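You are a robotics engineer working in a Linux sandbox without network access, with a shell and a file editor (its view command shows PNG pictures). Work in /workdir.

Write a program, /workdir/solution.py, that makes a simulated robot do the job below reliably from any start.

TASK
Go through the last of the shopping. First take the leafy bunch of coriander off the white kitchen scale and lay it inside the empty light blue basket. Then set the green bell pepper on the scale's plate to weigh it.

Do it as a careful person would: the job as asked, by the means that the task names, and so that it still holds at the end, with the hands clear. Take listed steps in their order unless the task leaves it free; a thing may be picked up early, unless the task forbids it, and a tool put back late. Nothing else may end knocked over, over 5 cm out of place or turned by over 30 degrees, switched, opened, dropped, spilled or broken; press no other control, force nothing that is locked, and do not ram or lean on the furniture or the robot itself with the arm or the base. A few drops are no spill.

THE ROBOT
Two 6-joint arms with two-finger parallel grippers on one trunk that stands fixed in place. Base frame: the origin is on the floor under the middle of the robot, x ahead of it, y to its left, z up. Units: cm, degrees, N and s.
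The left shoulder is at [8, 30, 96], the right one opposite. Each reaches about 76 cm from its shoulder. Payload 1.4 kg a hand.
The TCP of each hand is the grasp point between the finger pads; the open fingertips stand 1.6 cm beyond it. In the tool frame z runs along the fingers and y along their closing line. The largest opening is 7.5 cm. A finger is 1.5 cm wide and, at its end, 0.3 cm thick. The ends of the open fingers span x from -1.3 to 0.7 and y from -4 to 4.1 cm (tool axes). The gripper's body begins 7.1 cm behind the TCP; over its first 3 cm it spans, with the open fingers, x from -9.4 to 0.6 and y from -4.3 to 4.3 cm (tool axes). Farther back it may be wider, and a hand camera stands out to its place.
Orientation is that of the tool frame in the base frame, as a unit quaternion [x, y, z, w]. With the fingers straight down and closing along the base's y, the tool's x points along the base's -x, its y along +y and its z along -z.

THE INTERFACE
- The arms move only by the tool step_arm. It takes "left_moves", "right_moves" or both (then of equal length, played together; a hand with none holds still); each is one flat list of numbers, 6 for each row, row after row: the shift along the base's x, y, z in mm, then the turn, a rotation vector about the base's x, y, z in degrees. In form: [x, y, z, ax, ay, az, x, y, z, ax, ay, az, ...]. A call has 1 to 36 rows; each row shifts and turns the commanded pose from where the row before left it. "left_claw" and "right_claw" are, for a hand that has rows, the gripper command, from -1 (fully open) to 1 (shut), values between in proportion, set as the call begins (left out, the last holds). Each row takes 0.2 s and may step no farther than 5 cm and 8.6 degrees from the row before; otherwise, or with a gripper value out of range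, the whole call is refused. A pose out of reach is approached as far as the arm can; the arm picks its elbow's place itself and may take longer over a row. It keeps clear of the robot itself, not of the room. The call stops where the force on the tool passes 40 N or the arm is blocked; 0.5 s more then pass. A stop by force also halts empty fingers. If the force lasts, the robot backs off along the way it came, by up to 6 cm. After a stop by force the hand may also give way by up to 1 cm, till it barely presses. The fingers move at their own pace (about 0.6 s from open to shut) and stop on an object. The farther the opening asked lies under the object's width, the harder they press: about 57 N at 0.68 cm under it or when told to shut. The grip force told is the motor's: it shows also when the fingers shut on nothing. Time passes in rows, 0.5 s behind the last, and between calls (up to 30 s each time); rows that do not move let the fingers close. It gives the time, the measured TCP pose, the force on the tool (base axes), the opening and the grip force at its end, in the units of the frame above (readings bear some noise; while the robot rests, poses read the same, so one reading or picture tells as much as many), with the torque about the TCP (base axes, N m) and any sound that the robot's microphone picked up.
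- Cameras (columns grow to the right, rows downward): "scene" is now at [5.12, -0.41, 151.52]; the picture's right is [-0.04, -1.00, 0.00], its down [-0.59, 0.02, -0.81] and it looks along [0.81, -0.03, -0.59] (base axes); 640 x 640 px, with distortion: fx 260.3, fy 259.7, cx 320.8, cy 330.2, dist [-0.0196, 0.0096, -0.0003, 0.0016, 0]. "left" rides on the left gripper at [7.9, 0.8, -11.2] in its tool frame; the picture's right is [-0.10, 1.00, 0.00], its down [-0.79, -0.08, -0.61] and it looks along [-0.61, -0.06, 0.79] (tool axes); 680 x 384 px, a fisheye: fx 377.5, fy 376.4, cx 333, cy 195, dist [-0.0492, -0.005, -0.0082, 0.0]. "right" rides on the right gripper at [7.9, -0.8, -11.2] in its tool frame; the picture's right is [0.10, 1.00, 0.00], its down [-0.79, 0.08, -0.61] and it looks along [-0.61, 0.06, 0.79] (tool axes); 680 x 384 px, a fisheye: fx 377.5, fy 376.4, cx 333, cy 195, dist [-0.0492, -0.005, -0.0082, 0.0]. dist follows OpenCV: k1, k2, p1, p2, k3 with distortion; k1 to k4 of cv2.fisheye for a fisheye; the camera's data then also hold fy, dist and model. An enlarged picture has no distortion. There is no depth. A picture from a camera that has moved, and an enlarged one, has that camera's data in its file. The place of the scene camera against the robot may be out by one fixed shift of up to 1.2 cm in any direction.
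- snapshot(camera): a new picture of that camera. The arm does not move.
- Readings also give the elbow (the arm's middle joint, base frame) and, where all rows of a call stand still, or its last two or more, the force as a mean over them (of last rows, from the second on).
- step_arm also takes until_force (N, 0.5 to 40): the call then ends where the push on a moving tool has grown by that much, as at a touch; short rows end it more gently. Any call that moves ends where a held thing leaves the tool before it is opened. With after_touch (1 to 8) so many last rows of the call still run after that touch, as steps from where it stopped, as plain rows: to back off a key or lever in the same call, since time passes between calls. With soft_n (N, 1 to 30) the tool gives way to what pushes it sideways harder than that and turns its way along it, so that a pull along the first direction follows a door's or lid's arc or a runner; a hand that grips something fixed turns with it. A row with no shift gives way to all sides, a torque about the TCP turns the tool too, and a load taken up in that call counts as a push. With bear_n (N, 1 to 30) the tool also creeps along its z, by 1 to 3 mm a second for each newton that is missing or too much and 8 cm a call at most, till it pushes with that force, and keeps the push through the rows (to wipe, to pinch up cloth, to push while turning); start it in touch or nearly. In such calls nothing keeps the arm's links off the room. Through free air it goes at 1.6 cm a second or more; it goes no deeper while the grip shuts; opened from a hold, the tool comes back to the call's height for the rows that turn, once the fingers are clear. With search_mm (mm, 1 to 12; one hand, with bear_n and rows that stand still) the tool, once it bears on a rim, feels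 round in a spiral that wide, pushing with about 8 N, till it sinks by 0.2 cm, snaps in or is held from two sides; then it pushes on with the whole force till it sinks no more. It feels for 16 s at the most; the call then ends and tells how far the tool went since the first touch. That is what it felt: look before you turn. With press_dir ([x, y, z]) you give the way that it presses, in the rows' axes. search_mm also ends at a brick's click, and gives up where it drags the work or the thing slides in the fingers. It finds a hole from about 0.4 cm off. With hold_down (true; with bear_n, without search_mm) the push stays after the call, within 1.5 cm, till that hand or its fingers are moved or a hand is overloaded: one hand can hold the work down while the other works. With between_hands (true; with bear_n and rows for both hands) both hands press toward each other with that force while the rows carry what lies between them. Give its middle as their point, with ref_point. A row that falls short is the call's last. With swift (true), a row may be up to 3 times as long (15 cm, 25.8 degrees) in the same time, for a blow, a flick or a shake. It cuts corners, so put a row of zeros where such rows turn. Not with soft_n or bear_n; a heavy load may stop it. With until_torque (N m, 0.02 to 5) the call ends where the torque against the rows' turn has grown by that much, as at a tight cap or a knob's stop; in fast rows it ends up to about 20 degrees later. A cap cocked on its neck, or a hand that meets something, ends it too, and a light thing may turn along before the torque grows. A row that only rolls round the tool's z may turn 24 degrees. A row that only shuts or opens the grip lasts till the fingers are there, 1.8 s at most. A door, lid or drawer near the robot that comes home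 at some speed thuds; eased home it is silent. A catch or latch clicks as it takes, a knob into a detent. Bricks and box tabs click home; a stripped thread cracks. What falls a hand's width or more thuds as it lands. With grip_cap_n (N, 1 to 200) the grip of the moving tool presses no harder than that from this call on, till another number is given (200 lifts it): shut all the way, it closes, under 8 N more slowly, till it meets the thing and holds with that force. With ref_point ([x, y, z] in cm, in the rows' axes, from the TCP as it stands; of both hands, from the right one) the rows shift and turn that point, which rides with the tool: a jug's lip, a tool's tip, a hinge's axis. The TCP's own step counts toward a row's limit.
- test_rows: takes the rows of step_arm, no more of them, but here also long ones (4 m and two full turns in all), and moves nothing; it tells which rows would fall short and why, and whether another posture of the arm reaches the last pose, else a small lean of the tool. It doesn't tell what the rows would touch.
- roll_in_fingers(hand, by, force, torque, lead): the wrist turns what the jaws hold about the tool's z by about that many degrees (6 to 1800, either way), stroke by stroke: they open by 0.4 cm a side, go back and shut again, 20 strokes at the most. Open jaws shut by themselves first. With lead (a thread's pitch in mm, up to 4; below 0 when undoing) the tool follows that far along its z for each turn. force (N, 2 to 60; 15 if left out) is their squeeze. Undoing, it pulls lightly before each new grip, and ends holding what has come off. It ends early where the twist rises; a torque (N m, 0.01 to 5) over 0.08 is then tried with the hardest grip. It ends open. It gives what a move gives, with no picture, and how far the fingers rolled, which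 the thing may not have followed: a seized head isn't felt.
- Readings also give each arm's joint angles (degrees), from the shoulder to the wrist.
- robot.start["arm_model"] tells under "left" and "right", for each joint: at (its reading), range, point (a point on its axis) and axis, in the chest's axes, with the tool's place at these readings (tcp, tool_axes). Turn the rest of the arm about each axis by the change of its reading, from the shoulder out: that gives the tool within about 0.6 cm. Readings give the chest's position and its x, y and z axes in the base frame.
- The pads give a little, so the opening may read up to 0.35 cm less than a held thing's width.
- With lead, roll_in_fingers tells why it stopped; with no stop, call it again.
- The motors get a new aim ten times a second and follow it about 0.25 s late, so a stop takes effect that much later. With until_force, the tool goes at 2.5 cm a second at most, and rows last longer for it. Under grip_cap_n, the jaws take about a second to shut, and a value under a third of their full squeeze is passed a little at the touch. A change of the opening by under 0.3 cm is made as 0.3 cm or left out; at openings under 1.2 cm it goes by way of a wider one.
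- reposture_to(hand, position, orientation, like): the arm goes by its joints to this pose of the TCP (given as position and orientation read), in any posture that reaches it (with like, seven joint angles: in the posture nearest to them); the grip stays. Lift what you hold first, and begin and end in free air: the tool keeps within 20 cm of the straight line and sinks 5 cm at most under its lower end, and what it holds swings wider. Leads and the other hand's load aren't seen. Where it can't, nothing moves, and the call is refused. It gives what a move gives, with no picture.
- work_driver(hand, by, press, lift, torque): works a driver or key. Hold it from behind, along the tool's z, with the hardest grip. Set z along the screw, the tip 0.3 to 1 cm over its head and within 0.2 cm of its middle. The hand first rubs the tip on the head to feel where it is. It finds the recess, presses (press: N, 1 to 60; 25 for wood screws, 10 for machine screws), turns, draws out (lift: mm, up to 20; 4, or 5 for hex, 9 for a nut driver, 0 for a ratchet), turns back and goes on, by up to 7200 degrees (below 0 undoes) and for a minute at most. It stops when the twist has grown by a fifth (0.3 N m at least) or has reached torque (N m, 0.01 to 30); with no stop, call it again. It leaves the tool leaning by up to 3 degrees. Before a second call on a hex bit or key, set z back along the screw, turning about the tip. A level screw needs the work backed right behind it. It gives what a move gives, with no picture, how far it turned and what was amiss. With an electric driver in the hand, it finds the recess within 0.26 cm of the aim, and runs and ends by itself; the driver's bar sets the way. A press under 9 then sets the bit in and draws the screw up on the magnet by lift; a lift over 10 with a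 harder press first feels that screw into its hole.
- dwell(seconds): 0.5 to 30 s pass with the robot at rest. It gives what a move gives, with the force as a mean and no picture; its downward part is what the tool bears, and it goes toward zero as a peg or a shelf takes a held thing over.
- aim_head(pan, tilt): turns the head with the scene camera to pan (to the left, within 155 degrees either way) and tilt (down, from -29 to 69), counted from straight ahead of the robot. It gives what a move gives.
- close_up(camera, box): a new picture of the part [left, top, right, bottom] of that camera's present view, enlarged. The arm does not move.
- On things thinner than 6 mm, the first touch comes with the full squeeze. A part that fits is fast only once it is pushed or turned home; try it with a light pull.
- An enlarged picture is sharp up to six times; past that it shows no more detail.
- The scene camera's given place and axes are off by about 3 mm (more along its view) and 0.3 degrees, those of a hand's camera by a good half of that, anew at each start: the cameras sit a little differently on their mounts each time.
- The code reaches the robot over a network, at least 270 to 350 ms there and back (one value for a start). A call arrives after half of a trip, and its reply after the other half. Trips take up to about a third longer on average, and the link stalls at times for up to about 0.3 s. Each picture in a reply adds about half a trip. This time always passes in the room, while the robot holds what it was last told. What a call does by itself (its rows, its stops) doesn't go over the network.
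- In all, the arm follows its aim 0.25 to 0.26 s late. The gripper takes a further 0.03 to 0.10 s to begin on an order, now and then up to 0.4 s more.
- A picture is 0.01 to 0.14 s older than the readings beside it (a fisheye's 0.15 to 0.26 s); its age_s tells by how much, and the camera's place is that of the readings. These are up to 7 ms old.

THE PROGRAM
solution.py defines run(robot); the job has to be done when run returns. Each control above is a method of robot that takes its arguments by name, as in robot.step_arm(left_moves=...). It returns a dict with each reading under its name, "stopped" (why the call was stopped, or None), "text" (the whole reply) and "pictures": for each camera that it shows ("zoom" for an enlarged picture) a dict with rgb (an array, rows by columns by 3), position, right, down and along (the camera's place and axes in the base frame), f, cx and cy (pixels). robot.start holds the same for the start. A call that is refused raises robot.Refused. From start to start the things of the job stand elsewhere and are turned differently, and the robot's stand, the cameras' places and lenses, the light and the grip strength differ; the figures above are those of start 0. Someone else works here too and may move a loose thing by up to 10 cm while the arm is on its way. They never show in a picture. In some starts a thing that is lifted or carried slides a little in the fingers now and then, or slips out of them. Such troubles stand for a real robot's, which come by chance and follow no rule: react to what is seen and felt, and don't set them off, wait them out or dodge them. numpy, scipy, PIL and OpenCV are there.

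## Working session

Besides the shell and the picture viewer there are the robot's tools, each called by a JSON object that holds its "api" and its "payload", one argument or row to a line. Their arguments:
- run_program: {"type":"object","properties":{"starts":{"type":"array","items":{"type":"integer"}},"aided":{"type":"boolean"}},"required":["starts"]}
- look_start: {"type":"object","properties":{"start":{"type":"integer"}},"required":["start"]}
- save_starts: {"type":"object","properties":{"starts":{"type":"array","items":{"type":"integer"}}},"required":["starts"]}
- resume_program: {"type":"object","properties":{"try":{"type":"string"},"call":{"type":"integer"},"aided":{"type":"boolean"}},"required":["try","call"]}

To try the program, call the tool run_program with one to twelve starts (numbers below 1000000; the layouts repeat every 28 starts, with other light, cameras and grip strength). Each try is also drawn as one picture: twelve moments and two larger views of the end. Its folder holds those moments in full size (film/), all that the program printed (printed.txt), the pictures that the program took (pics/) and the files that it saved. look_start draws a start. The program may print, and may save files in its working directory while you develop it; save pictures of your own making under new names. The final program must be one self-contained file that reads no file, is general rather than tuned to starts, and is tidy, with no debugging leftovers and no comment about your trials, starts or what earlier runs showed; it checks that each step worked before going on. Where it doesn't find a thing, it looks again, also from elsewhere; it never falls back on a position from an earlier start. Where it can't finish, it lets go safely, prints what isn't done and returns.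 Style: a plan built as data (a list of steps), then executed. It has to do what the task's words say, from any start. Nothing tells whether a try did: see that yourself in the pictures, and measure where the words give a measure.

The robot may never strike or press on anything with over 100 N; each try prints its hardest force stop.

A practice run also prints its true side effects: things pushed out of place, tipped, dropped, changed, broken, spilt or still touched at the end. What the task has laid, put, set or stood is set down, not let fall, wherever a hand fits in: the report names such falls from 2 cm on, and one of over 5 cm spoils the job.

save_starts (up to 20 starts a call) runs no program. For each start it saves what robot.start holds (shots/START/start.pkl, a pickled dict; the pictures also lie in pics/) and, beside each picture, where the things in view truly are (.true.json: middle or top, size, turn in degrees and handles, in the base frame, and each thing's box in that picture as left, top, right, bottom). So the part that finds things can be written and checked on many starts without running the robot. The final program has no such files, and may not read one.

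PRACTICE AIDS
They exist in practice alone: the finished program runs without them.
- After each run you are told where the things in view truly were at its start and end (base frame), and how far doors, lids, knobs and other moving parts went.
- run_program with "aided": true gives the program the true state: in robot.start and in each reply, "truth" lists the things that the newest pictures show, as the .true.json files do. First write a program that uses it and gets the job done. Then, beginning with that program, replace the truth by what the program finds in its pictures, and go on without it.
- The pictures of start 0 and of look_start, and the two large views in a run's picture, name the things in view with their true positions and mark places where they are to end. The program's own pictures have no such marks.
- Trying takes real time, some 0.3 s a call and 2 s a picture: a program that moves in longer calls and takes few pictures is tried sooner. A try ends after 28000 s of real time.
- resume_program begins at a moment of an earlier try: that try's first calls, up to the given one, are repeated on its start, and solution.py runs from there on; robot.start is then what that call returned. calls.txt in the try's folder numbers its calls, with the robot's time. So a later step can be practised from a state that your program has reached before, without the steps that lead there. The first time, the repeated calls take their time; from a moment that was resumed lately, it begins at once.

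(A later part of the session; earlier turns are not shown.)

{"api": "run_program", "payload": {
  "starts": [411890,422279,432668,443057,453446,463835,474224,484613,495002]
}}

```text
start 411890: the program ran to its end; ended at 286 s after 140 calls; force stops 1, the hardest at 40 N; side effects: none; picture: runs/036_start411890/film.png
truly, at the start (base frame, cm): coriander bunch middle [50.0, 29.3, 89.5], turned -90.0 degrees; blue basket top [49.5, -10.0, 86.4], turned 33.0 degrees; green pepper middle [71.0, 45.2, 88.6], turned 107.0 degrees; kitchen scale pan top [49.8, 26.8, 87.8], turned -90.0 degrees; kitchen scale tare button middle [39.4, 21.3, 87.9], slid to -0.0 (shut 0.0, open 0.2); left basket handle middle [40.8, -15.7, 98.6], turned to -0.0 degrees (shut 0.0, open 100.0); kitchen scale middle [48.0, 26.8, 86.9], turned -90.0 degrees; blue basket middle [49.5, -10.0, 92.5], turned 33.0 degrees; green bean middle [67.7, -41.7, 94.5], turned -103.0 degrees; top left unit drawer middle [53.8, 43.5, 73.5], slid to 0.0 (shut 0.0, open 47.5); green bean middle [72.0, -37.4, 91.9], turned -132.0 degrees; right basket handle middle [58.2, -4.3, 98.6], turned to -0.0 degrees (shut 0.0, open 100.0); green bean middle [69.7, -45.2, 93.9], turned -37.0 degrees; green bean middle [72.3, -37.9, 93.7], turned -132.0 degrees; green bean middle [72.7, -36.4, 93.4], turned -138.0 degrees; green bean middle [73.2, -34.7, 93.3], turned -158.0 degrees
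truly, at the end (base frame, cm): coriander bunch middle [52.4, -13.5, 88.1], turned 37.0 degrees; blue basket top [49.3, -9.9, 86.4], turned 36.0 degrees; green pepper middle [50.4, 27.8, 90.4], turned 35.0 degrees; kitchen scale pan top [49.8, 26.8, 87.8], turned -90.0 degrees; measuring jug middle [48.0, 72.0, 93.2], turned 110.0 degrees; left basket handle middle [40.9, -15.9, 98.6], turned to -0.0 degrees (shut 0.0, open 100.0); kitchen scale tare button middle [39.4, 21.3, 87.9], slid to -0.0 (shut 0.0, open 0.2); kitchen scale middle [48.0, 26.8, 86.9], turned -90.0 degrees
truly, parts that move: kitchen scale tare button slides from 0 (shut) to 2 (open) mm: -0 at the start, -0 to -0 on the way, -0 at the end; left basket handle turns from 0 (shut) to 100 (open) degrees: -0 at the start, -0 to -0 on the way, -0 at the end; top left unit drawer slides from 0 (shut) to 475 (open) mm: 0 at the start, 0 to 0 on the way, 0 at the end; right basket handle turns from 0 (shut) to 100 (open) degrees: -0 at the start, -0 to -0 on the way, -0 at the end; second left unit drawer slides from 0 (shut) to 475 (open) mm: 0 at the start, 0 to 0 on the way, 0 at the end; freezer box lid turns from 0 (shut) to 105 (open) degrees: -0 at the start, -0 to -0 on the way, -0 at the end; ceramic hot plate heat dial turns from 210 (shut) to 0 (open) degrees: 210 at the start, 210 to 210 on the way, 210 at the end
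Done: raise the hands out of the head camera's way.
Done: lay the coriander in the basket.
Setback: the left arm stopped (stopped in row 4 (left hand): the force on the tool passed its limit at 40 N (the readings are from after the stop); the commanded pose is now the measured one).
Done: set the pepper on the scale's plate.

start 422279: the program ran to its end; ended at 245 s after 118 calls; force stops 0; side effects: none; picture: runs/036_start422279/film.png
truly, at the start (base frame, cm): coriander bunch middle [53.3, 5.5, 89.5], turned -90.0 degrees; blue basket top [47.2, -34.0, 86.4], turned -87.0 degrees; green pepper middle [55.1, 21.6, 88.6], turned 140.0 degrees; kitchen scale pan top [53.1, 3.0, 87.8], turned -90.0 degrees; right basket handle middle [47.7, -44.4, 98.6], turned to -0.0 degrees (shut 0.0, open 100.0); blue basket middle [47.2, -34.0, 92.5], turned -87.0 degrees; left basket handle middle [46.7, -23.6, 98.6], turned to -0.0 degrees (shut 0.0, open 100.0); kitchen scale middle [51.3, 3.0, 86.9], turned -90.0 degrees; kitchen scale tare button middle [42.7, -2.5, 87.9], slid to -0.0 (shut 0.0, open 0.2); top left unit drawer middle [53.8, 38.5, 73.5], slid to 0.0 (shut 0.0, open 47.5); measuring jug middle [48.0, 67.0, 93.2], turned 110.0 degrees; green bean middle [67.7, -46.7, 94.5], turned -103.0 degrees; green bean middle [67.7, -44.7, 93.5], turned -107.0 degrees
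truly, at the end (base frame, cm): coriander bunch middle [48.4, -35.3, 88.1], turned 104.0 degrees; blue basket top [47.0, -34.3, 86.4], turned -88.0 degrees; green pepper middle [52.9, 2.7, 90.4], turned 68.0 degrees; kitchen scale pan top [53.1, 3.0, 87.8], turned -90.0 degrees; right basket handle middle [47.4, -44.7, 98.6], turned to -0.0 degrees (shut 0.0, open 100.0); measuring jug middle [48.0, 67.0, 93.2], turned 110.0 degrees; blue basket middle [47.0, -34.3, 92.5], turned -88.0 degrees; left basket handle middle [46.7, -24.0, 98.6], turned to -0.0 degrees (shut 0.0, open 100.0)
truly, parts that move: right basket handle turns from 0 (shut) to 100 (open) degrees: -0 at the start, -0 to -0 on the way, -0 at the end; left basket handle turns from 0 (shut) to 100 (open) degrees: -0 at the start, -0 to -0 on the way, -0 at the end; kitchen scale tare button slides from 0 (shut) to 2 (open) mm: -0 at the start, -0 to -0 on the way, -0 at the end; top left unit drawer slides from 0 (shut) to 475 (open) mm: 0 at the start, 0 to 0 on the way, 0 at the end; second left unit drawer slides from 0 (shut) to 475 (open) mm: 0 at the start, 0 to 0 on the way, 0 at the end; freezer box lid turns from 0 (shut) to 105 (open) degrees: -0 at the start, -0 to -0 on the way, -0 at the end; ceramic hot plate heat dial turns from 210 (shut) to 0 (open) degrees: 210 at the start, 210 to 210 on the way, 210 at the end
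Done: raise the hands out of the head camera's way.
Done: lay the coriander in the basket.
Done: set the pepper on the scale's plate.

start 432668: the program ran to its end; ended at 309 s after 140 calls; force stops 0; side effects: none; picture: runs/036_start432668/film.png
truly, at the start (base frame, cm): coriander bunch middle [60.0, 23.5, 89.5], turned -90.0 degrees; blue basket top [62.1, -10.9, 86.4], turned -19.0 degrees; green pepper middle [62.1, 52.5, 88.6], turned 11.0 degrees; kitchen scale pan top [59.8, 21.0, 87.8], turned -90.0 degrees; kitchen scale tare button middle [49.4, 15.5, 87.9], slid to -0.0 (shut 0.0, open 0.2); kitchen scale middle [58.0, 21.0, 86.9], turned -90.0 degrees; left basket handle middle [52.3, -7.5, 98.6], turned to -0.0 degrees (shut 0.0, open 100.0); blue basket middle [62.1, -10.9, 92.5], turned -19.0 degrees; top left unit drawer middle [63.8, 38.5, 73.5], slid to 0.0 (shut 0.0, open 47.5); right basket handle middle [71.9, -14.3, 98.6], turned to -0.0 degrees (shut 0.0, open 100.0); second left unit drawer middle [63.8, 38.5, 60.1], slid to 0.0 (shut 0.0, open 47.5); green bean middle [77.7, -44.7, 93.5], turned -107.0 degrees; measuring jug middle [58.0, 67.0, 93.2], turned 110.0 degrees; green bean middle [77.7, -46.7, 94.5], turned -103.0 degrees; green bean middle [78.2, -47.7, 93.3], turned -99.0 degrees; green bean middle [82.0, -42.4, 91.9], turned -132.0 degrees
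truly, at the end (base frame, cm): coriander bunch middle [64.0, -10.7, 88.1], turned 8.0 degrees; blue basket top [62.7, -11.5, 86.4], turned -16.0 degrees; green pepper middle [59.5, 20.8, 90.4], turned -22.0 degrees; kitchen scale pan top [59.8, 21.0, 87.8], turned -90.0 degrees; measuring jug middle [58.0, 67.0, 93.2], turned 110.0 degrees
truly, parts that move: kitchen scale tare button slides from 0 (shut) to 2 (open) mm: -0 at the start, -0 to -0 on the way, -0 at the end; left basket handle turns from 0 (shut) to 100 (open) degrees: -0 at the start, -0 to -0 on the way, -0 at the end; top left unit drawer slides from 0 (shut) to 475 (open) mm: 0 at the start, 0 to 0 on the way, 0 at the end; right basket handle turns from 0 (shut) to 100 (open) degrees: -0 at the start, -0 to -0 on the way, -0 at the end; second left unit drawer slides from 0 (shut) to 475 (open) mm: 0 at the start, 0 to 0 on the way, 0 at the end; left middle cupboard door turns from 0 (shut) to 108 (open) degrees: 0 at the start, 0 to 0 on the way, 0 at the end; freezer box lid turns from 0 (shut) to 105 (open) degrees: -0 at the start, -0 to -0 on the way, -0 at the end; ceramic hot plate heat dial turns from 210 (shut) to 0 (open) degrees: 210 at the start, 210 to 210 on the way, 210 at the end
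Done: raise the hands out of the head camera's way.
Done: lay the coriander in the basket.
Done: set the pepper on the scale's plate.

start 443057: the program ran to its end; ended at 300 s after 134 calls; force stops 0; side effects: none; picture: runs/036_start443057/film.png
truly, at the start (base frame, cm): coriander bunch middle [60.0, 11.7, 89.5], turned -90.0 degrees; blue basket top [64.0, -14.3, 86.4], turned -11.0 degrees; green pepper middle [70.1, 39.7, 88.6], turned 57.0 degrees; kitchen scale pan top [59.8, 9.2, 87.8], turned -90.0 degrees; left basket handle middle [53.8, -12.2, 98.6], turned to -0.0 degrees (shut 0.0, open 100.0); kitchen scale middle [58.0, 9.2, 86.9], turned -90.0 degrees; kitchen scale tare button middle [49.4, 3.7, 87.9], slid to -0.0 (shut 0.0, open 0.2); blue basket middle [64.0, -14.3, 92.5], turned -11.0 degrees; top left unit drawer middle [63.8, 38.5, 73.5], slid to 0.0 (shut 0.0, open 47.5); right basket handle middle [74.2, -16.4, 98.6], turned to -0.0 degrees (shut 0.0, open 100.0); second left unit drawer middle [63.8, 38.5, 60.1], slid to 0.0 (shut 0.0, open 47.5); green bean middle [77.7, -44.7, 93.5], turned -107.0 degrees; measuring jug middle [58.0, 67.0, 93.2], turned 110.0 degrees; green bean middle [77.7, -46.7, 94.5], turned -103.0 degrees; green bean middle [78.2, -47.7, 93.3], turned -99.0 degrees; green bean middle [82.0, -42.4, 91.9], turned -132.0 degrees
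truly, at the end (base frame, cm): coriander bunch middle [65.5, -13.4, 88.1], turned 11.0 degrees; blue basket top [64.1, -14.8, 86.4], turned -9.0 degrees; green pepper middle [60.0, 9.5, 90.4], turned 5.0 degrees; kitchen scale pan top [59.8, 9.2, 87.8], turned -90.0 degrees; measuring jug middle [58.0, 67.0, 93.2], turned 110.0 degrees
truly, parts that move: left basket handle turns from 0 (shut) to 100 (open) degrees: -0 at the start, -0 to -0 on the way, -0 at the end; kitchen scale tare button slides from 0 (shut) to 2 (open) mm: -0 at the start, -0 to -0 on the way, -0 at the end; top left unit drawer slides from 0 (shut) to 475 (open) mm: 0 at the start, 0 to 0 on the way, 0 at the end; right basket handle turns from 0 (shut) to 100 (open) degrees: -0 at the start, -0 to -0 on the way, -0 at the end; second left unit drawer slides from 0 (shut) to 475 (open) mm: 0 at the start, 0 to 0 on the way, 0 at the end; left middle cupboard door turns from 0 (shut) to 108 (open) degrees: 0 at the start, 0 to 0 on the way, 0 at the end; freezer box lid turns from 0 (shut) to 105 (open) degrees: -0 at the start, -0 to -0 on the way, -0 at the end; ceramic hot plate heat dial turns from 210 (shut) to 0 (open) degrees: 210 at the start, 210 to 210 on the way, 210 at the end
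Done: raise the hands out of the head camera's way.
Done: lay the coriander in the basket.
Done: set the pepper on the scale's plate.

start 453446: the program ran to its end; ended at 235 s after 114 calls; force stops 0; side effects: none; picture: runs/036_start453446/film.png
truly, at the start (base frame, cm): coriander bunch middle [50.0, -6.7, 89.5], turned -90.0 degrees; green pepper middle [63.9, 20.7, 88.6], turned -57.0 degrees; kitchen scale pan top [49.8, -9.2, 87.8], turned -90.0 degrees; kitchen scale tare button middle [39.4, -14.7, 87.9], slid to -0.0 (shut 0.0, open 0.2); right basket handle middle [46.0, -36.0, 98.6], turned to -0.0 degrees (shut 0.0, open 100.0); kitchen scale middle [48.0, -9.2, 86.9], turned -90.0 degrees; top left unit drawer middle [53.8, 43.5, 73.5], slid to 0.0 (shut 0.0, open 47.5); blue basket middle [47.3, -46.3, 92.5], turned 97.0 degrees; second left unit drawer middle [53.8, 43.5, 60.1], slid to 0.0 (shut 0.0, open 47.5); left basket handle middle [48.6, -56.6, 98.6], turned to -0.0 degrees (shut 0.0, open 100.0); green bean middle [67.7, -39.7, 93.5], turned -107.0 degrees; green bean middle [67.7, -41.7, 94.5], turned -103.0 degrees; green bean middle [68.2, -42.7, 93.3], turned -99.0 degrees; measuring jug middle [48.0, 72.0, 93.2], turned 110.0 degrees; green bean middle [72.0, -37.4, 91.9], turned -132.0 degrees; left middle cupboard door middle [33.9, -6.7, 48.5], turned to 0.0 degrees (shut 0.0, open 108.0)
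truly, at the end (base frame, cm): coriander bunch middle [47.5, -46.4, 88.1], turned -88.0 degrees; blue basket top [47.3, -46.3, 86.4], turned 97.0 degrees; green pepper middle [50.3, -9.5, 90.4], turned -84.0 degrees; kitchen scale pan top [49.8, -9.2, 87.8], turned -90.0 degrees; left basket handle middle [48.6, -56.6, 98.6], turned to -0.0 degrees (shut 0.0, open 100.0); right basket handle middle [46.0, -36.0, 98.6], turned to -0.0 degrees (shut 0.0, open 100.0); blue basket middle [47.3, -46.3, 92.5], turned 97.0 degrees
truly, parts that move: kitchen scale tare button slides from 0 (shut) to 2 (open) mm: -0 at the start, -0 to -0 on the way, -0 at the end; right basket handle turns from 0 (shut) to 100 (open) degrees: -0 at the start, -0 to -0 on the way, -0 at the end; top left unit drawer slides from 0 (shut) to 475 (open) mm: 0 at the start, 0 to 0 on the way, 0 at the end; second left unit drawer slides from 0 (shut) to 475 (open) mm: 0 at the start, 0 to 0 on the way, 0 at the end; left basket handle turns from 0 (shut) to 100 (open) degrees: -0 at the start, -0 to -0 on the way, -0 at the end; left middle cupboard door turns from 0 (shut) to 108 (open) degrees: 0 at the start, 0 to 0 on the way, 0 at the end; freezer box lid turns from 0 (shut) to 105 (open) degrees: -0 at the start, -0 to -0 on the way, -0 at the end; ceramic hot plate heat dial turns from 210 (shut) to 0 (open) degrees: 210 at the start, 210 to 210 on the way, 210 at the end
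Done: raise the hands out of the head camera's way.
Done: lay the coriander in the basket.
Done: set the pepper on the scale's plate.

start 463835: the program ran to its end; ended at 224 s after 111 calls; force stops 0; side effects: none; picture: runs/036_start463835/film.png
truly, at the start (base frame, cm): coriander bunch middle [55.0, -5.9, 89.5], turned -90.0 degrees; green pepper middle [48.1, 17.9, 88.6], turned 35.0 degrees; kitchen scale pan top [54.8, -8.4, 87.8], turned -90.0 degrees; kitchen scale tare button middle [44.4, -13.9, 87.9], slid to -0.0 (shut 0.0, open 0.2); blue basket middle [49.5, -45.0, 92.5], turned 71.0 degrees; top left unit drawer middle [58.8, 33.5, 73.5], slid to 0.0 (shut 0.0, open 47.5); right basket handle middle [52.8, -35.2, 98.6], turned to -0.0 degrees (shut 0.0, open 100.0); kitchen scale middle [53.0, -8.4, 86.9], turned -90.0 degrees; left basket handle middle [46.2, -54.8, 98.6], turned to -0.0 degrees (shut 0.0, open 100.0); measuring jug middle [53.0, 62.0, 93.2], turned 110.0 degrees; second left unit drawer middle [58.8, 33.5, 60.1], slid to 0.0 (shut 0.0, open 47.5); left middle cupboard door middle [38.9, -16.7, 48.5], turned to 0.0 degrees (shut 0.0, open 108.0); freezer box lid middle [76.7, 54.0, 92.7], turned to -0.0 degrees (shut 0.0, open 105.0); freezer box middle [77.0, 54.0, 88.1], turned -87.0 degrees
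truly, at the end (base frame, cm): coriander bunch middle [50.2, -46.7, 88.1], turned 64.0 degrees; green pepper middle [55.8, -9.1, 90.4], turned -2.0 degrees; kitchen scale pan top [54.8, -8.4, 87.8], turned -90.0 degrees; left basket handle middle [46.1, -55.0, 98.6], turned to -0.0 degrees (shut 0.0, open 100.0); blue basket middle [49.4, -45.2, 92.5], turned 71.0 degrees; right basket handle middle [52.8, -35.3, 98.6], turned to -0.0 degrees (shut 0.0, open 100.0); measuring jug middle [53.0, 62.0, 93.2], turned 110.0 degrees
truly, parts that move: kitchen scale tare button slides from 0 (shut) to 2 (open) mm: -0 at the start, -0 to -0 on the way, -0 at the end; top left unit drawer slides from 0 (shut) to 475 (open) mm: 0 at the start, 0 to 0 on the way, 0 at the end; right basket handle turns from 0 (shut) to 100 (open) degrees: -0 at the start, -0 to -0 on the way, -0 at the end; left basket handle turns from 0 (shut) to 100 (open) degrees: -0 at the start, -0 to -0 on the way, -0 at the end; second left unit drawer slides from 0 (shut) to 475 (open) mm: 0 at the start, 0 to 0 on the way, 0 at the end; left middle cupboard door turns from 0 (shut) to 108 (open) degrees: 0 at the start, 0 to 0 on the way, 0 at the end; freezer box lid turns from 0 (shut) to 105 (open) degrees: -0 at the start, -0 to -0 on the way, -0 at the end
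Done: raise the hands out of the head camera's way.
Done: lay the coriander in the basket.
Done: set the pepper on the scale's plate.

start 474224: the program ran to its end; ended at 260 s after 128 calls; force stops 0; side effects: none; picture: runs/036_start474224/film.png
truly, at the start (base frame, cm): coriander bunch middle [50.0, -0.7, 89.5], turned -90.0 degrees; green pepper middle [59.3, 28.7, 88.6], turned -178.0 degrees; kitchen scale pan top [49.8, -3.2, 87.8], turned -90.0 degrees; kitchen scale tare button middle [39.4, -8.7, 87.9], slid to -0.0 (shut 0.0, open 0.2); kitchen scale middle [48.0, -3.2, 86.9], turned -90.0 degrees; blue basket middle [45.1, -37.7, 92.5], turned -7.0 degrees; top left unit drawer middle [53.8, 38.5, 73.5], slid to 0.0 (shut 0.0, open 47.5); right basket handle middle [55.4, -39.1, 98.6], turned to -0.0 degrees (shut 0.0, open 100.0); left basket handle middle [34.8, -36.3, 98.6], turned to -0.0 degrees (shut 0.0, open 100.0); green bean middle [67.7, -44.7, 93.5], turned -107.0 degrees; second left unit drawer middle [53.8, 38.5, 60.1], slid to 0.0 (shut 0.0, open 47.5); green bean middle [72.7, -41.4, 93.4], turned -138.0 degrees; green bean middle [67.7, -46.7, 94.5], turned -103.0 degrees; green bean middle [72.3, -42.9, 93.7], turned -132.0 degrees; green bean middle [68.2, -47.7, 93.3], turned -99.0 degrees; green bean middle [73.1, -42.9, 93.9], turned -137.0 degrees
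truly, at the end (base frame, cm): coriander bunch middle [45.1, -36.9, 88.1], turned -12.0 degrees; blue basket top [45.1, -37.7, 86.4], turned -7.0 degrees; green pepper middle [50.4, -3.0, 90.4], turned 112.0 degrees; kitchen scale pan top [49.8, -3.2, 87.8], turned -90.0 degrees; left basket handle middle [34.8, -36.3, 98.6], turned to -0.0 degrees (shut 0.0, open 100.0); blue basket middle [45.1, -37.7, 92.5], turned -7.0 degrees; right basket handle middle [55.4, -39.1, 98.6], turned to -0.0 degrees (shut 0.0, open 100.0)
truly, parts that move: kitchen scale tare button slides from 0 (shut) to 2 (open) mm: -0 at the start, -0 to -0 on the way, -0 at the end; top left unit drawer slides from 0 (shut) to 475 (open) mm: 0 at the start, 0 to 0 on the way, 0 at the end; right basket handle turns from 0 (shut) to 100 (open) degrees: -0 at the start, -0 to -0 on the way, -0 at the end; left basket handle turns from 0 (shut) to 100 (open) degrees: -0 at the start, -0 to -0 on the way, -0 at the end; second left unit drawer slides from 0 (shut) to 475 (open) mm: 0 at the start, 0 to 0 on the way, 0 at the end; freezer box lid turns from 0 (shut) to 105 (open) degrees: -0 at the start, -0 to -0 on the way, -0 at the end; ceramic hot plate heat dial turns from 210 (shut) to 0 (open) degrees: 210 at the start, 210 to 210 on the way, 210 at the end
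Done: raise the hands out of the head camera's way.
Done: lay the coriander in the basket.
Done: set the pepper on the scale's plate.

start 484613: the program ran to its end; ended at 256 s after 118 calls; force stops 0; side effects: none; picture: runs/036_start484613/film.png
truly, at the start (base frame, cm): coriander bunch middle [55.0, 27.0, 89.5], turned -90.0 degrees; blue basket top [59.5, -5.2, 86.4], turned 112.0 degrees; green pepper middle [55.1, 46.8, 88.6], turned -173.0 degrees; kitchen scale pan top [54.8, 24.5, 87.8], turned -90.0 degrees; kitchen scale tare button middle [44.4, 19.0, 87.9], slid to -0.0 (shut 0.0, open 0.2); kitchen scale middle [53.0, 24.5, 86.9], turned -90.0 degrees; top left unit drawer middle [58.8, 43.5, 73.5], slid to 0.0 (shut 0.0, open 47.5); left basket handle middle [63.4, -14.8, 98.6], turned to -0.0 degrees (shut 0.0, open 100.0); blue basket middle [59.5, -5.2, 92.5], turned 112.0 degrees; right basket handle middle [55.6, 4.4, 98.6], turned to -0.0 degrees (shut 0.0, open 100.0); green bean middle [72.7, -39.7, 93.5], turned -107.0 degrees; green bean middle [72.7, -41.7, 94.5], turned -103.0 degrees; green bean middle [73.2, -42.7, 93.3], turned -99.0 degrees; second left unit drawer middle [58.8, 43.5, 60.1], slid to 0.0 (shut 0.0, open 47.5); green bean middle [74.6, -42.5, 92.3], turned -100.0 degrees; green bean middle [77.0, -37.4, 91.9], turned -132.0 degrees
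truly, at the end (base frame, cm): coriander bunch middle [61.7, -7.2, 88.1], turned -43.0 degrees; green pepper middle [55.2, 24.8, 90.4], turned 142.0 degrees; kitchen scale pan top [54.8, 24.5, 87.8], turned -90.0 degrees; measuring jug middle [53.0, 72.0, 93.2], turned 110.0 degrees
truly, parts that move: kitchen scale tare button slides from 0 (shut) to 2 (open) mm: -0 at the start, -0 to -0 on the way, -0 at the end; top left unit drawer slides from 0 (shut) to 475 (open) mm: 0 at the start, 0 to 0 on the way, 0 at the end; left basket handle turns from 0 (shut) to 100 (open) degrees: -0 at the start, -0 to -0 on the way, -0 at the end; right basket handle turns from 0 (shut) to 100 (open) degrees: -0 at the start, -0 to -0 on the way, -0 at the end; second left unit drawer slides from 0 (shut) to 475 (open) mm: 0 at the start, 0 to 0 on the way, 0 at the end; freezer box lid turns from 0 (shut) to 105 (open) degrees: -0 at the start, -0 to -0 on the way, -0 at the end; ceramic hot plate heat dial turns from 210 (shut) to 0 (open) degrees: 210 at the start, 210 to 210 on the way, 210 at the end; third left unit drawer slides from 0 (shut) to 475 (open) mm: 0 at the start, 0 to 0 on the way, 0 at the end
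Done: raise the hands out of the head camera's way.
Done: lay the coriander in the basket.
Done: set the pepper on the scale's plate.

start 495002: the program ran to its end; ended at 239 s after 112 calls; force stops 0; side effects: none; picture: runs/036_start495002/film.png
truly, at the start (base frame, cm): coriander bunch middle [50.0, 12.1, 89.5], turned -90.0 degrees; green pepper middle [45.4, 40.5, 88.6], turned 60.0 degrees; kitchen scale pan top [49.8, 9.6, 87.8], turned -90.0 degrees; right basket handle middle [46.2, -41.1, 98.6], turned to -0.0 degrees (shut 0.0, open 100.0); blue basket middle [47.6, -30.8, 92.5], turned -98.0 degrees; kitchen scale middle [48.0, 9.6, 86.9], turned -90.0 degrees; kitchen scale tare button middle [39.4, 4.1, 87.9], slid to -0.0 (shut 0.0, open 0.2); left basket handle middle [49.0, -20.5, 98.6], turned to -0.0 degrees (shut 0.0, open 100.0); measuring jug middle [48.0, 62.0, 93.2], turned 110.0 degrees; top left unit drawer middle [53.8, 33.5, 73.5], slid to 0.0 (shut 0.0, open 47.5)
truly, at the end (base frame, cm): coriander bunch middle [47.6, -29.9, 88.1], turned -120.0 degrees; blue basket top [47.6, -30.8, 86.4], turned -98.0 degrees; green pepper middle [50.0, 9.5, 90.4], turned -40.0 degrees; kitchen scale pan top [49.8, 9.6, 87.8], turned -90.0 degrees; right basket handle middle [46.2, -41.1, 98.6], turned to -0.0 degrees (shut 0.0, open 100.0); blue basket middle [47.6, -30.8, 92.5], turned -98.0 degrees; left basket handle middle [49.1, -20.5, 98.6], turned to -0.0 degrees (shut 0.0, open 100.0)
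truly, parts that move: right basket handle turns from 0 (shut) to 100 (open) degrees: -0 at the start, -0 to -0 on the way, -0 at the end; kitchen scale tare button slides from 0 (shut) to 2 (open) mm: -0 at the start, -0 to -0 on the way, -0 at the end; left basket handle turns from 0 (shut) to 100 (open) degrees: -0 at the start, -0 to -0 on the way, -0 at the end; top left unit drawer slides from 0 (shut) to 475 (open) mm: 0 at the start, 0 to 0 on the way, 0 at the end; second left unit drawer slides from 0 (shut) to 475 (open) mm: 0 at the start, 0 to 0 on the way, 0 at the end; freezer box lid turns from 0 (shut) to 105 (open) degrees: -0 at the start, -0 to -0 on the way, -0 at the end; ceramic hot plate heat dial turns from 210 (shut) to 0 (open) degrees: 210 at the start, 210 to 210 on the way, 210 at the end; third left unit drawer slides from 0 (shut) to 475 (open) mm: 0 at the start, 0 to 0 on the way, 0 at the end
Done: raise the hands out of the head camera's way.
Done: lay the coriander in the basket.
Done: set the pepper on the scale's plate.
```

{"api": "run_program", "payload": {
  "starts": [505391,515780,526169,536558,546947,557336,567725,578114,588503]
}}

```text
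start 505391: the program ran to its end; ended at 299 s after 138 calls; force stops 0; side effects: none; picture: runs/037_start505391/film.png
truly, at the start (base frame, cm): coriander bunch middle [60.0, 13.4, 89.5], turned -90.0 degrees; green pepper middle [61.2, 39.7, 88.6], turned -74.0 degrees; kitchen scale pan top [59.8, 10.9, 87.8], turned -90.0 degrees; blue basket middle [51.5, -29.1, 92.5], turned 89.0 degrees; left basket handle middle [51.3, -39.5, 98.6], turned to -0.0 degrees (shut 0.0, open 100.0); right basket handle middle [51.7, -18.7, 98.6], turned to -0.0 degrees (shut 0.0, open 100.0); kitchen scale tare button middle [49.4, 5.4, 87.9], slid to -0.0 (shut 0.0, open 0.2); kitchen scale middle [58.0, 10.9, 86.9], turned -90.0 degrees; top left unit drawer middle [63.8, 33.5, 73.5], slid to 0.0 (shut 0.0, open 47.5); measuring jug middle [58.0, 62.0, 93.2], turned 110.0 degrees; second left unit drawer middle [63.8, 33.5, 60.1], slid to 0.0 (shut 0.0, open 47.5); left middle cupboard door middle [43.9, -16.7, 48.5], turned to 0.0 degrees (shut 0.0, open 108.0)
truly, at the end (base frame, cm): coriander bunch middle [52.6, -29.3, 88.2], turned -94.0 degrees; blue basket top [51.5, -29.1, 86.4], turned 89.0 degrees; green pepper middle [60.2, 11.3, 90.4], turned -139.0 degrees; kitchen scale pan top [59.8, 10.9, 87.8], turned -90.0 degrees; left basket handle middle [51.3, -39.5, 98.6], turned to -0.0 degrees (shut 0.0, open 100.0); measuring jug middle [58.0, 62.0, 93.2], turned 110.0 degrees; blue basket middle [51.5, -29.1, 92.5], turned 89.0 degrees
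truly, parts that move: left basket handle turns from 0 (shut) to 100 (open) degrees: -0 at the start, -0 to -0 on the way, -0 at the end; right basket handle turns from 0 (shut) to 100 (open) degrees: -0 at the start, -0 to -0 on the way, -0 at the end; kitchen scale tare button slides from 0 (shut) to 2 (open) mm: -0 at the start, -0 to -0 on the way, -0 at the end; top left unit drawer slides from 0 (shut) to 475 (open) mm: 0 at the start, 0 to 0 on the way, 0 at the end; second left unit drawer slides from 0 (shut) to 475 (open) mm: 0 at the start, 0 to 0 on the way, 0 at the end; left middle cupboard door turns from 0 (shut) to 108 (open) degrees: 0 at the start, 0 to 0 on the way, 0 at the end; freezer box lid turns from 0 (shut) to 105 (open) degrees: -0 at the start, -0 to -0 on the way, -0 at the end; ceramic hot plate heat dial turns from 210 (shut) to 0 (open) degrees: 210 at the start, 210 to 210 on the way, 210 at the end
Done: raise the hands out of the head camera's way.
Done: lay the coriander in the basket.
Done: set the pepper on the scale's plate.

start 515780: the program ran to its end; ended at 298 s after 141 calls; force stops 0; side effects: none; picture: runs/037_start515780/film.png
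truly, at the start (base frame, cm): coriander bunch middle [60.0, 20.9, 89.5], turned -90.0 degrees; blue basket top [57.6, -11.3, 86.4], turned -11.0 degrees; green pepper middle [66.8, 52.3, 88.6], turned 143.0 degrees; kitchen scale pan top [59.8, 18.4, 87.8], turned -90.0 degrees; kitchen scale tare button middle [49.4, 12.9, 87.9], slid to -0.0 (shut 0.0, open 0.2); kitchen scale middle [58.0, 18.4, 86.9], turned -90.0 degrees; left basket handle middle [47.4, -9.2, 98.6], turned to -0.0 degrees (shut 0.0, open 100.0); blue basket middle [57.6, -11.3, 92.5], turned -11.0 degrees; top left unit drawer middle [63.8, 43.5, 73.5], slid to 0.0 (shut 0.0, open 47.5); right basket handle middle [67.8, -13.4, 98.6], turned to -0.0 degrees (shut 0.0, open 100.0); green bean middle [77.7, -39.7, 93.5], turned -107.0 degrees; second left unit drawer middle [63.8, 43.5, 60.1], slid to 0.0 (shut 0.0, open 47.5); green bean middle [77.7, -41.7, 94.5], turned -103.0 degrees; green bean middle [78.2, -42.7, 93.3], turned -99.0 degrees; green bean middle [82.0, -37.4, 91.9], turned -132.0 degrees; green bean middle [79.7, -45.2, 93.9], turned -37.0 degrees
truly, at the end (base frame, cm): coriander bunch middle [58.5, -11.7, 88.1], turned 6.0 degrees; blue basket top [58.2, -11.8, 86.4], turned -13.0 degrees; green pepper middle [60.2, 17.5, 90.4], turned 145.0 degrees; kitchen scale pan top [59.8, 18.4, 87.8], turned -90.0 degrees
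truly, parts that move: kitchen scale tare button slides from 0 (shut) to 2 (open) mm: -0 at the start, -0 to -0 on the way, -0 at the end; left basket handle turns from 0 (shut) to 100 (open) degrees: -0 at the start, -0 to -0 on the way, -0 at the end; top left unit drawer slides from 0 (shut) to 475 (open) mm: 0 at the start, 0 to 0 on the way, 0 at the end; right basket handle turns from 0 (shut) to 100 (open) degrees: -0 at the start, -0 to -0 on the way, -0 at the end; second left unit drawer slides from 0 (shut) to 475 (open) mm: 0 at the start, 0 to 0 on the way, 0 at the end; right middle cupboard door turns from 0 (shut) to 108 (open) degrees: 0 at the start, 0 to 0 on the way, 0 at the end; freezer box lid turns from 0 (shut) to 105 (open) degrees: -0 at the start, -0 to -0 on the way, -0 at the end; ceramic hot plate heat dial turns from 210 (shut) to 0 (open) degrees: 210 at the start, 210 to 210 on the way, 210 at the end
Done: raise the hands out of the head camera's way.
Done: lay the coriander in the basket.
Done: set the pepper on the scale's plate.

start 526169: the program ran to its end; ended at 245 s after 110 calls; force stops 0; side effects: none; picture: runs/037_start526169/film.png
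truly, at the start (base frame, cm): coriander bunch middle [50.0, 11.6, 89.5], turned -90.0 degrees; blue basket top [43.3, -28.7, 86.4], turned -172.0 degrees; green pepper middle [48.0, 43.6, 88.6], turned 0.0 degrees; kitchen scale pan top [49.8, 9.1, 87.8], turned -90.0 degrees; right basket handle middle [33.0, -30.2, 98.6], turned to -0.0 degrees (shut 0.0, open 100.0); blue basket middle [43.3, -28.7, 92.5], turned -172.0 degrees; kitchen scale middle [48.0, 9.1, 86.9], turned -90.0 degrees; kitchen scale tare button middle [39.4, 3.6, 87.9], slid to -0.0 (shut 0.0, open 0.2); left basket handle middle [53.6, -27.3, 98.6], turned to -0.0 degrees (shut 0.0, open 100.0); measuring jug middle [48.0, 62.0, 93.2], turned 110.0 degrees; top left unit drawer middle [53.8, 33.5, 73.5], slid to 0.0 (shut 0.0, open 47.5); green bean middle [67.7, -49.7, 93.5], turned -107.0 degrees
truly, at the end (base frame, cm): coriander bunch middle [44.6, -30.3, 88.1], turned 164.0 degrees; blue basket top [43.3, -28.7, 86.4], turned -172.0 degrees; green pepper middle [49.7, 9.0, 90.4], turned -116.0 degrees; kitchen scale pan top [49.8, 9.1, 87.8], turned -90.0 degrees; right basket handle middle [33.0, -30.2, 98.6], turned to -0.0 degrees (shut 0.0, open 100.0); measuring jug middle [48.0, 62.0, 93.2], turned 110.0 degrees; blue basket middle [43.3, -28.7, 92.5], turned -172.0 degrees; left basket handle middle [53.6, -27.3, 98.6], turned to -0.0 degrees (shut 0.0, open 100.0)
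truly, parts that move: right basket handle turns from 0 (shut) to 100 (open) degrees: -0 at the start, -0 to -0 on the way, -0 at the end; kitchen scale tare button slides from 0 (shut) to 2 (open) mm: -0 at the start, -0 to -0 on the way, -0 at the end; left basket handle turns from 0 (shut) to 100 (open) degrees: -0 at the start, -0 to -0 on the way, -0 at the end; top left unit drawer slides from 0 (shut) to 475 (open) mm: 0 at the start, 0 to 0 on the way, 0 at the end; second left unit drawer slides from 0 (shut) to 475 (open) mm: 0 at the start, 0 to 0 on the way, 0 at the end; freezer box lid turns from 0 (shut) to 105 (open) degrees: -0 at the start, -0 to -0 on the way, -0 at the end; ceramic hot plate heat dial turns from 210 (shut) to 0 (open) degrees: 210 at the start, 210 to 210 on the way, 210 at the end; third left unit drawer slides from 0 (shut) to 475 (open) mm: 0 at the start, 0 to 0 on the way, 0 at the end
Done: raise the hands out of the head camera's way.
Done: lay the coriander in the basket.
Done: set the pepper on the scale's plate.

start 536558: the program ran to its end; ended at 352 s after 160 calls; force stops 0; side effects: none; picture: runs/037_start536558/film.png
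truly, at the start (base frame, cm): coriander bunch middle [60.0, 15.1, 89.5], turned -90.0 degrees; blue basket top [65.3, -14.4, 86.4], turned -141.0 degrees; green pepper middle [67.2, 40.2, 88.6], turned -135.0 degrees; kitchen scale pan top [59.8, 12.6, 87.8], turned -90.0 degrees; right basket handle middle [57.3, -21.0, 98.6], turned to -0.0 degrees (shut 0.0, open 100.0); kitchen scale tare button middle [49.4, 7.1, 87.9], slid to -0.0 (shut 0.0, open 0.2); kitchen scale middle [58.0, 12.6, 86.9], turned -90.0 degrees; top left unit drawer middle [63.8, 33.5, 73.5], slid to 0.0 (shut 0.0, open 47.5); blue basket middle [65.3, -14.4, 92.5], turned -141.0 degrees; measuring jug middle [58.0, 62.0, 93.2], turned 110.0 degrees; second left unit drawer middle [63.8, 33.5, 60.1], slid to 0.0 (shut 0.0, open 47.5); left basket handle middle [73.3, -7.8, 98.6], turned to -0.0 degrees (shut 0.0, open 100.0); left middle cupboard door middle [43.9, -16.7, 48.5], turned to 0.0 degrees (shut 0.0, open 108.0); green bean middle [77.7, -49.7, 93.5], turned -107.0 degrees; green bean middle [77.7, -51.7, 94.5], turned -103.0 degrees; green bean middle [78.2, -52.7, 93.3], turned -99.0 degrees
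truly, at the end (base frame, cm): coriander bunch middle [68.9, -15.0, 88.2], turned 27.0 degrees; green pepper middle [60.8, 12.6, 90.4], turned 166.0 degrees; kitchen scale pan top [59.8, 12.6, 87.8], turned -90.0 degrees; measuring jug middle [58.0, 62.0, 93.2], turned 110.0 degrees
truly, parts that move: right basket handle turns from 0 (shut) to 100 (open) degrees: -0 at the start, -0 to -0 on the way, -0 at the end; kitchen scale tare button slides from 0 (shut) to 2 (open) mm: -0 at the start, -0 to -0 on the way, -0 at the end; top left unit drawer slides from 0 (shut) to 475 (open) mm: 0 at the start, 0 to 0 on the way, 0 at the end; second left unit drawer slides from 0 (shut) to 475 (open) mm: 0 at the start, 0 to 0 on the way, 0 at the end; left basket handle turns from 0 (shut) to 100 (open) degrees: -0 at the start, -0 to -0 on the way, -0 at the end; left middle cupboard door turns from 0 (shut) to 108 (open) degrees: 0 at the start, 0 to 0 on the way, 0 at the end; freezer box lid turns from 0 (shut) to 105 (open) degrees: -0 at the start, -0 to -0 on the way, -0 at the end; ceramic hot plate heat dial turns from 210 (shut) to 0 (open) degrees: 210 at the start, 210 to 210 on the way, 210 at the end
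Done: raise the hands out of the head camera's way.
Done: lay the coriander in the basket.
Done: set the pepper on the scale's plate.

start 546947: the program ran to its end; ended at 225 s after 112 calls; force stops 0; side effects: none; picture: runs/037_start546947/film.png
truly, at the start (base frame, cm): coriander bunch middle [55.0, -1.7, 89.5], turned -90.0 degrees; blue basket top [46.6, -25.0, 86.4], turned 180.0 degrees; green pepper middle [59.1, 23.0, 88.6], turned 177.0 degrees; kitchen scale pan top [54.8, -4.2, 87.8], turned -90.0 degrees; blue basket middle [46.6, -25.0, 92.5], turned 180.0 degrees; right basket handle middle [36.2, -24.9, 98.6], turned to -0.0 degrees (shut 0.0, open 100.0); top left unit drawer middle [58.8, 38.5, 73.5], slid to 0.0 (shut 0.0, open 47.5); left basket handle middle [57.0, -25.1, 98.6], turned to -0.0 degrees (shut 0.0, open 100.0); kitchen scale tare button middle [44.4, -9.7, 87.9], slid to -0.0 (shut 0.0, open 0.2); second left unit drawer middle [58.8, 38.5, 60.1], slid to 0.0 (shut 0.0, open 47.5); green bean middle [72.7, -44.7, 93.5], turned -107.0 degrees; green bean middle [72.7, -46.7, 94.5], turned -103.0 degrees; green bean middle [73.2, -47.7, 93.3], turned -99.0 degrees; kitchen scale middle [53.0, -4.2, 86.9], turned -90.0 degrees; green bean middle [74.7, -50.2, 93.9], turned -37.0 degrees; measuring jug middle [53.0, 67.0, 93.2], turned 110.0 degrees
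truly, at the end (base frame, cm): coriander bunch middle [46.3, -24.1, 88.1], turned -161.0 degrees; blue basket top [46.6, -25.0, 86.4], turned 179.0 degrees; green pepper middle [55.0, -3.8, 90.4], turned 165.0 degrees; kitchen scale pan top [54.8, -4.2, 87.8], turned -90.0 degrees; right basket handle middle [36.2, -24.9, 98.6], turned to -0.0 degrees (shut 0.0, open 100.0); measuring jug middle [53.0, 67.0, 93.2], turned 110.0 degrees; blue basket middle [46.6, -25.0, 92.5], turned 179.0 degrees
truly, parts that move: right basket handle turns from 0 (shut) to 100 (open) degrees: -0 at the start, -0 to -0 on the way, -0 at the end; top left unit drawer slides from 0 (shut) to 475 (open) mm: 0 at the start, 0 to 0 on the way, 0 at the end; left basket handle turns from 0 (shut) to 100 (open) degrees: -0 at the start, -0 to -0 on the way, -0 at the end; kitchen scale tare button slides from 0 (shut) to 2 (open) mm: -0 at the start, -0 to -0 on the way, -0 at the end; second left unit drawer slides from 0 (shut) to 475 (open) mm: 0 at the start, 0 to 0 on the way, 0 at the end; freezer box lid turns from 0 (shut) to 105 (open) degrees: -0 at the start, -0 to -0 on the way, -0 at the end; ceramic hot plate heat dial turns from 210 (shut) to 0 (open) degrees: 210 at the start, 210 to 210 on the way, 210 at the end; third left unit drawer slides from 0 (shut) to 475 (open) mm: 0 at the start, 0 to 0 on the way, 0 at the end
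Done: raise the hands out of the head camera's way.
Done: lay the coriander in the basket.
Done: set the pepper on the scale's plate.

start 557336: the program ran to its end; ended at 300 s after 136 calls; force stops 0; side effects: none; picture: runs/037_start557336/film.png
truly, at the start (base frame, cm): coriander bunch middle [55.0, 27.5, 89.5], turned -90.0 degrees; blue basket top [58.0, -13.9, 86.4], turned 179.0 degrees; green pepper middle [66.9, 46.2, 88.6], turned -55.0 degrees; kitchen scale pan top [54.8, 25.0, 87.8], turned -90.0 degrees; kitchen scale tare button middle [44.4, 19.5, 87.9], slid to -0.0 (shut 0.0, open 0.2); kitchen scale middle [53.0, 25.0, 86.9], turned -90.0 degrees; right basket handle middle [47.6, -13.8, 98.6], turned to -0.0 degrees (shut 0.0, open 100.0); blue basket middle [58.0, -13.9, 92.5], turned 179.0 degrees; top left unit drawer middle [58.8, 43.5, 73.5], slid to 0.0 (shut 0.0, open 47.5); left basket handle middle [68.4, -14.0, 98.6], turned to -0.0 degrees (shut 0.0, open 100.0); green bean middle [72.7, -41.7, 94.5], turned -103.0 degrees; second left unit drawer middle [58.8, 43.5, 60.1], slid to 0.0 (shut 0.0, open 47.5); green bean middle [77.0, -37.4, 91.9], turned -132.0 degrees; green bean middle [77.3, -37.9, 93.7], turned -132.0 degrees; green bean middle [77.7, -36.4, 93.4], turned -138.0 degrees; green bean middle [78.2, -34.7, 93.3], turned -158.0 degrees
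truly, at the end (base frame, cm): coriander bunch middle [58.3, -13.7, 88.1], turned -164.0 degrees; blue basket top [58.4, -14.5, 86.4], turned 179.0 degrees; green pepper middle [54.8, 24.5, 90.4], turned -54.0 degrees; kitchen scale pan top [54.8, 25.0, 87.8], turned -90.0 degrees; measuring jug middle [53.0, 72.0, 93.2], turned 110.0 degrees
truly, parts that move: kitchen scale tare button slides from 0 (shut) to 2 (open) mm: -0 at the start, -0 to -0 on the way, -0 at the end; right basket handle turns from 0 (shut) to 100 (open) degrees: -0 at the start, -0 to -0 on the way, -0 at the end; top left unit drawer slides from 0 (shut) to 475 (open) mm: 0 at the start, 0 to 0 on the way, 0 at the end; left basket handle turns from 0 (shut) to 100 (open) degrees: -0 at the start, -0 to -0 on the way, -0 at the end; second left unit drawer slides from 0 (shut) to 475 (open) mm: 0 at the start, 0 to 0 on the way, 0 at the end; freezer box lid turns from 0 (shut) to 105 (open) degrees: -0 at the start, -0 to -0 on the way, -0 at the end; ceramic hot plate heat dial turns from 210 (shut) to 0 (open) degrees: 210 at the start, 210 to 210 on the way, 210 at the end; third left unit drawer slides from 0 (shut) to 475 (open) mm: 0 at the start, 0 to 0 on the way, 0 at the end
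Done: raise the hands out of the head camera's way.
Done: lay the coriander in the basket.
Done: set the pepper on the scale's plate.

start 567725: the program ran to its end; ended at 360 s after 170 calls; force stops 0; side effects: none; picture: runs/037_start567725/film.png
truly, at the start (base frame, cm): coriander bunch middle [55.0, 15.7, 89.5], turned -90.0 degrees; blue basket top [58.1, -10.3, 86.4], turned 6.0 degrees; green pepper middle [65.3, 30.1, 88.6], turned 42.0 degrees; kitchen scale pan top [54.8, 13.2, 87.8], turned -90.0 degrees; kitchen scale middle [53.0, 13.2, 86.9], turned -90.0 degrees; left basket handle middle [47.8, -11.4, 98.6], turned to -0.0 degrees (shut 0.0, open 100.0); kitchen scale tare button middle [44.4, 7.7, 87.9], slid to -0.0 (shut 0.0, open 0.2); top left unit drawer middle [58.8, 33.5, 73.5], slid to 0.0 (shut 0.0, open 47.5); blue basket middle [58.1, -10.3, 92.5], turned 6.0 degrees; measuring jug middle [53.0, 62.0, 93.2], turned 110.0 degrees; second left unit drawer middle [58.8, 33.5, 60.1], slid to 0.0 (shut 0.0, open 47.5); right basket handle middle [68.4, -9.2, 98.6], turned to -0.0 degrees (shut 0.0, open 100.0); green bean middle [72.7, -51.7, 94.5], turned -103.0 degrees; green bean middle [78.2, -44.7, 93.3], turned -158.0 degrees; green bean middle [77.7, -46.4, 93.4], turned -138.0 degrees; green bean middle [77.3, -47.9, 93.7], turned -132.0 degrees
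truly, at the end (base frame, cm): coriander bunch middle [59.8, -10.2, 88.1], turned 28.0 degrees; blue basket top [58.7, -10.5, 86.4], turned 5.0 degrees; green pepper middle [55.6, 13.2, 90.4], turned -17.0 degrees; kitchen scale pan top [54.8, 13.2, 87.8], turned -90.0 degrees
truly, parts that move: left basket handle turns from 0 (shut) to 100 (open) degrees: -0 at the start, -0 to -0 on the way, -0 at the end; kitchen scale tare button slides from 0 (shut) to 2 (open) mm: -0 at the start, -0 to -0 on the way, -0 at the end; top left unit drawer slides from 0 (shut) to 475 (open) mm: 0 at the start, 0 to 0 on the way, 0 at the end; second left unit drawer slides from 0 (shut) to 475 (open) mm: 0 at the start, 0 to 0 on the way, 0 at the end; right basket handle turns from 0 (shut) to 100 (open) degrees: -0 at the start, -0 to -0 on the way, -0 at the end; left middle cupboard door turns from 0 (shut) to 108 (open) degrees: 0 at the start, 0 to 0 on the way, 0 at the end; freezer box lid turns from 0 (shut) to 105 (open) degrees: -0 at the start, -0 to -0 on the way, -0 at the end; ceramic hot plate heat dial turns from 210 (shut) to 0 (open) degrees: 210 at the start, 210 to 210 on the way, 210 at the end
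Done: raise the hands out of the head camera's way.
Done: lay the coriander in the basket.
Done: set the pepper on the scale's plate.

start 578114: the program ran to its end; ended at 223 s after 109 calls; force stops 0; side effects: none; picture: runs/037_start578114/film.png
truly, at the start (base frame, cm): coriander bunch middle [48.7, 5.5, 89.5], turned -90.0 degrees; blue basket top [45.7, -30.6, 86.4], turned -87.0 degrees; green pepper middle [53.5, 25.2, 88.6], turned 105.0 degrees; kitchen scale pan top [48.5, 3.0, 87.8], turned -90.0 degrees; blue basket middle [45.7, -30.6, 92.5], turned -87.0 degrees; left basket handle middle [45.2, -20.2, 98.6], turned to -0.0 degrees (shut 0.0, open 100.0); right basket handle middle [46.2, -41.0, 98.6], turned to -0.0 degrees (shut 0.0, open 100.0); top left unit drawer middle [58.8, 38.5, 73.5], slid to 0.0 (shut 0.0, open 47.5); kitchen scale tare button middle [38.1, -2.5, 87.9], slid to -0.0 (shut 0.0, open 0.2); kitchen scale middle [46.7, 3.0, 86.9], turned -90.0 degrees; second left unit drawer middle [58.8, 38.5, 60.1], slid to 0.0 (shut 0.0, open 47.5); green bean middle [72.7, -46.7, 94.5], turned -103.0 degrees; measuring jug middle [53.0, 67.0, 93.2], turned 110.0 degrees; green bean middle [77.0, -42.4, 91.9], turned -132.0 degrees; green bean middle [77.3, -42.9, 93.7], turned -132.0 degrees; green bean middle [77.7, -41.4, 93.4], turned -138.0 degrees
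truly, at the end (base frame, cm): coriander bunch middle [46.8, -31.5, 88.1], turned 107.0 degrees; blue basket top [45.5, -30.9, 86.4], turned -88.0 degrees; green pepper middle [48.4, 3.1, 90.4], turned 39.0 degrees; kitchen scale pan top [48.5, 3.0, 87.8], turned -90.0 degrees; right basket handle middle [45.8, -41.3, 98.6], turned to -0.0 degrees (shut 0.0, open 100.0); blue basket middle [45.5, -30.9, 92.5], turned -88.0 degrees; measuring jug middle [53.0, 67.0, 93.2], turned 110.0 degrees; left basket handle middle [45.1, -20.5, 98.6], turned to -0.0 degrees (shut 0.0, open 100.0)
truly, parts that move: left basket handle turns from 0 (shut) to 100 (open) degrees: -0 at the start, -0 to -0 on the way, -0 at the end; right basket handle turns from 0 (shut) to 100 (open) degrees: -0 at the start, -0 to -0 on the way, -0 at the end; top left unit drawer slides from 0 (shut) to 475 (open) mm: 0 at the start, 0 to 0 on the way, 0 at the end; kitchen scale tare button slides from 0 (shut) to 2 (open) mm: -0 at the start, -0 to -0 on the way, -0 at the end; second left unit drawer slides from 0 (shut) to 475 (open) mm: 0 at the start, 0 to 0 on the way, 0 at the end; freezer box lid turns from 0 (shut) to 105 (open) degrees: -0 at the start, -0 to -0 on the way, -0 at the end; third left unit drawer slides from 0 (shut) to 475 (open) mm: 0 at the start, 0 to 0 on the way, 0 at the end
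Done: raise the hands out of the head camera's way.
Done: lay the coriander in the basket.
Done: set the pepper on the scale's plate.

start 588503: the program ran to its end; ended at 235 s after 107 calls; force stops 0; side effects: none; picture: runs/037_start588503/film.png
truly, at the start (base frame, cm): coriander bunch middle [50.0, 10.4, 89.5], turned -90.0 degrees; green pepper middle [65.2, 22.5, 88.6], turned 114.0 degrees; kitchen scale pan top [49.8, 7.9, 87.8], turned -90.0 degrees; blue basket middle [44.0, -28.0, 92.5], turned 89.0 degrees; left basket handle middle [43.7, -38.4, 98.6], turned to -0.0 degrees (shut 0.0, open 100.0); right basket handle middle [44.3, -17.6, 98.6], turned to -0.0 degrees (shut 0.0, open 100.0); top left unit drawer middle [53.8, 38.5, 73.5], slid to 0.0 (shut 0.0, open 47.5); kitchen scale middle [48.0, 7.9, 86.9], turned -90.0 degrees; kitchen scale tare button middle [39.4, 2.4, 87.9], slid to -0.0 (shut 0.0, open 0.2); second left unit drawer middle [53.8, 38.5, 60.1], slid to 0.0 (shut 0.0, open 47.5); green bean middle [73.2, -39.7, 93.3], turned -158.0 degrees; green bean middle [72.0, -45.5, 94.3], turned -146.0 degrees; green bean middle [72.6, -45.5, 94.9], turned -38.0 degrees; green bean middle [72.1, -46.4, 93.9], turned -149.0 degrees; green bean middle [75.2, -41.9, 93.9], turned -168.0 degrees; measuring jug middle [48.0, 67.0, 93.2], turned 110.0 degrees
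truly, at the end (base frame, cm): coriander bunch middle [44.9, -27.4, 88.1], turned -112.0 degrees; blue basket top [43.9, -27.9, 86.4], turned 89.0 degrees; green pepper middle [50.9, 7.5, 90.4], turned 112.0 degrees; kitchen scale pan top [49.8, 7.9, 87.8], turned -90.0 degrees; left basket handle middle [43.6, -38.2, 98.6], turned to -0.0 degrees (shut 0.0, open 100.0); measuring jug middle [48.0, 67.0, 93.2], turned 110.0 degrees; blue basket middle [43.9, -27.9, 92.5], turned 89.0 degrees; right basket handle middle [44.1, -17.5, 98.6], turned to -0.0 degrees (shut 0.0, open 100.0)
truly, parts that move: left basket handle turns from 0 (shut) to 100 (open) degrees: -0 at the start, -0 to -0 on the way, -0 at the end; right basket handle turns from 0 (shut) to 100 (open) degrees: -0 at the start, -0 to -0 on the way, -0 at the end; top left unit drawer slides from 0 (shut) to 475 (open) mm: 0 at the start, 0 to 0 on the way, 0 at the end; kitchen scale tare button slides from 0 (shut) to 2 (open) mm: -0 at the start, -0 to -0 on the way, -0 at the end; second left unit drawer slides from 0 (shut) to 475 (open) mm: 0 at the start, 0 to 0 on the way, 0 at the end; freezer box lid turns from 0 (shut) to 105 (open) degrees: -0 at the start, -0 to -0 on the way, -0 at the end; ceramic hot plate heat dial turns from 210 (shut) to 0 (open) degrees: 210 at the start, 210 to 210 on the way, 210 at the end
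Done: raise the hands out of the head camera's way.
Done: lay the coriander in the basket.
Done: set the pepper on the scale's plate.
```

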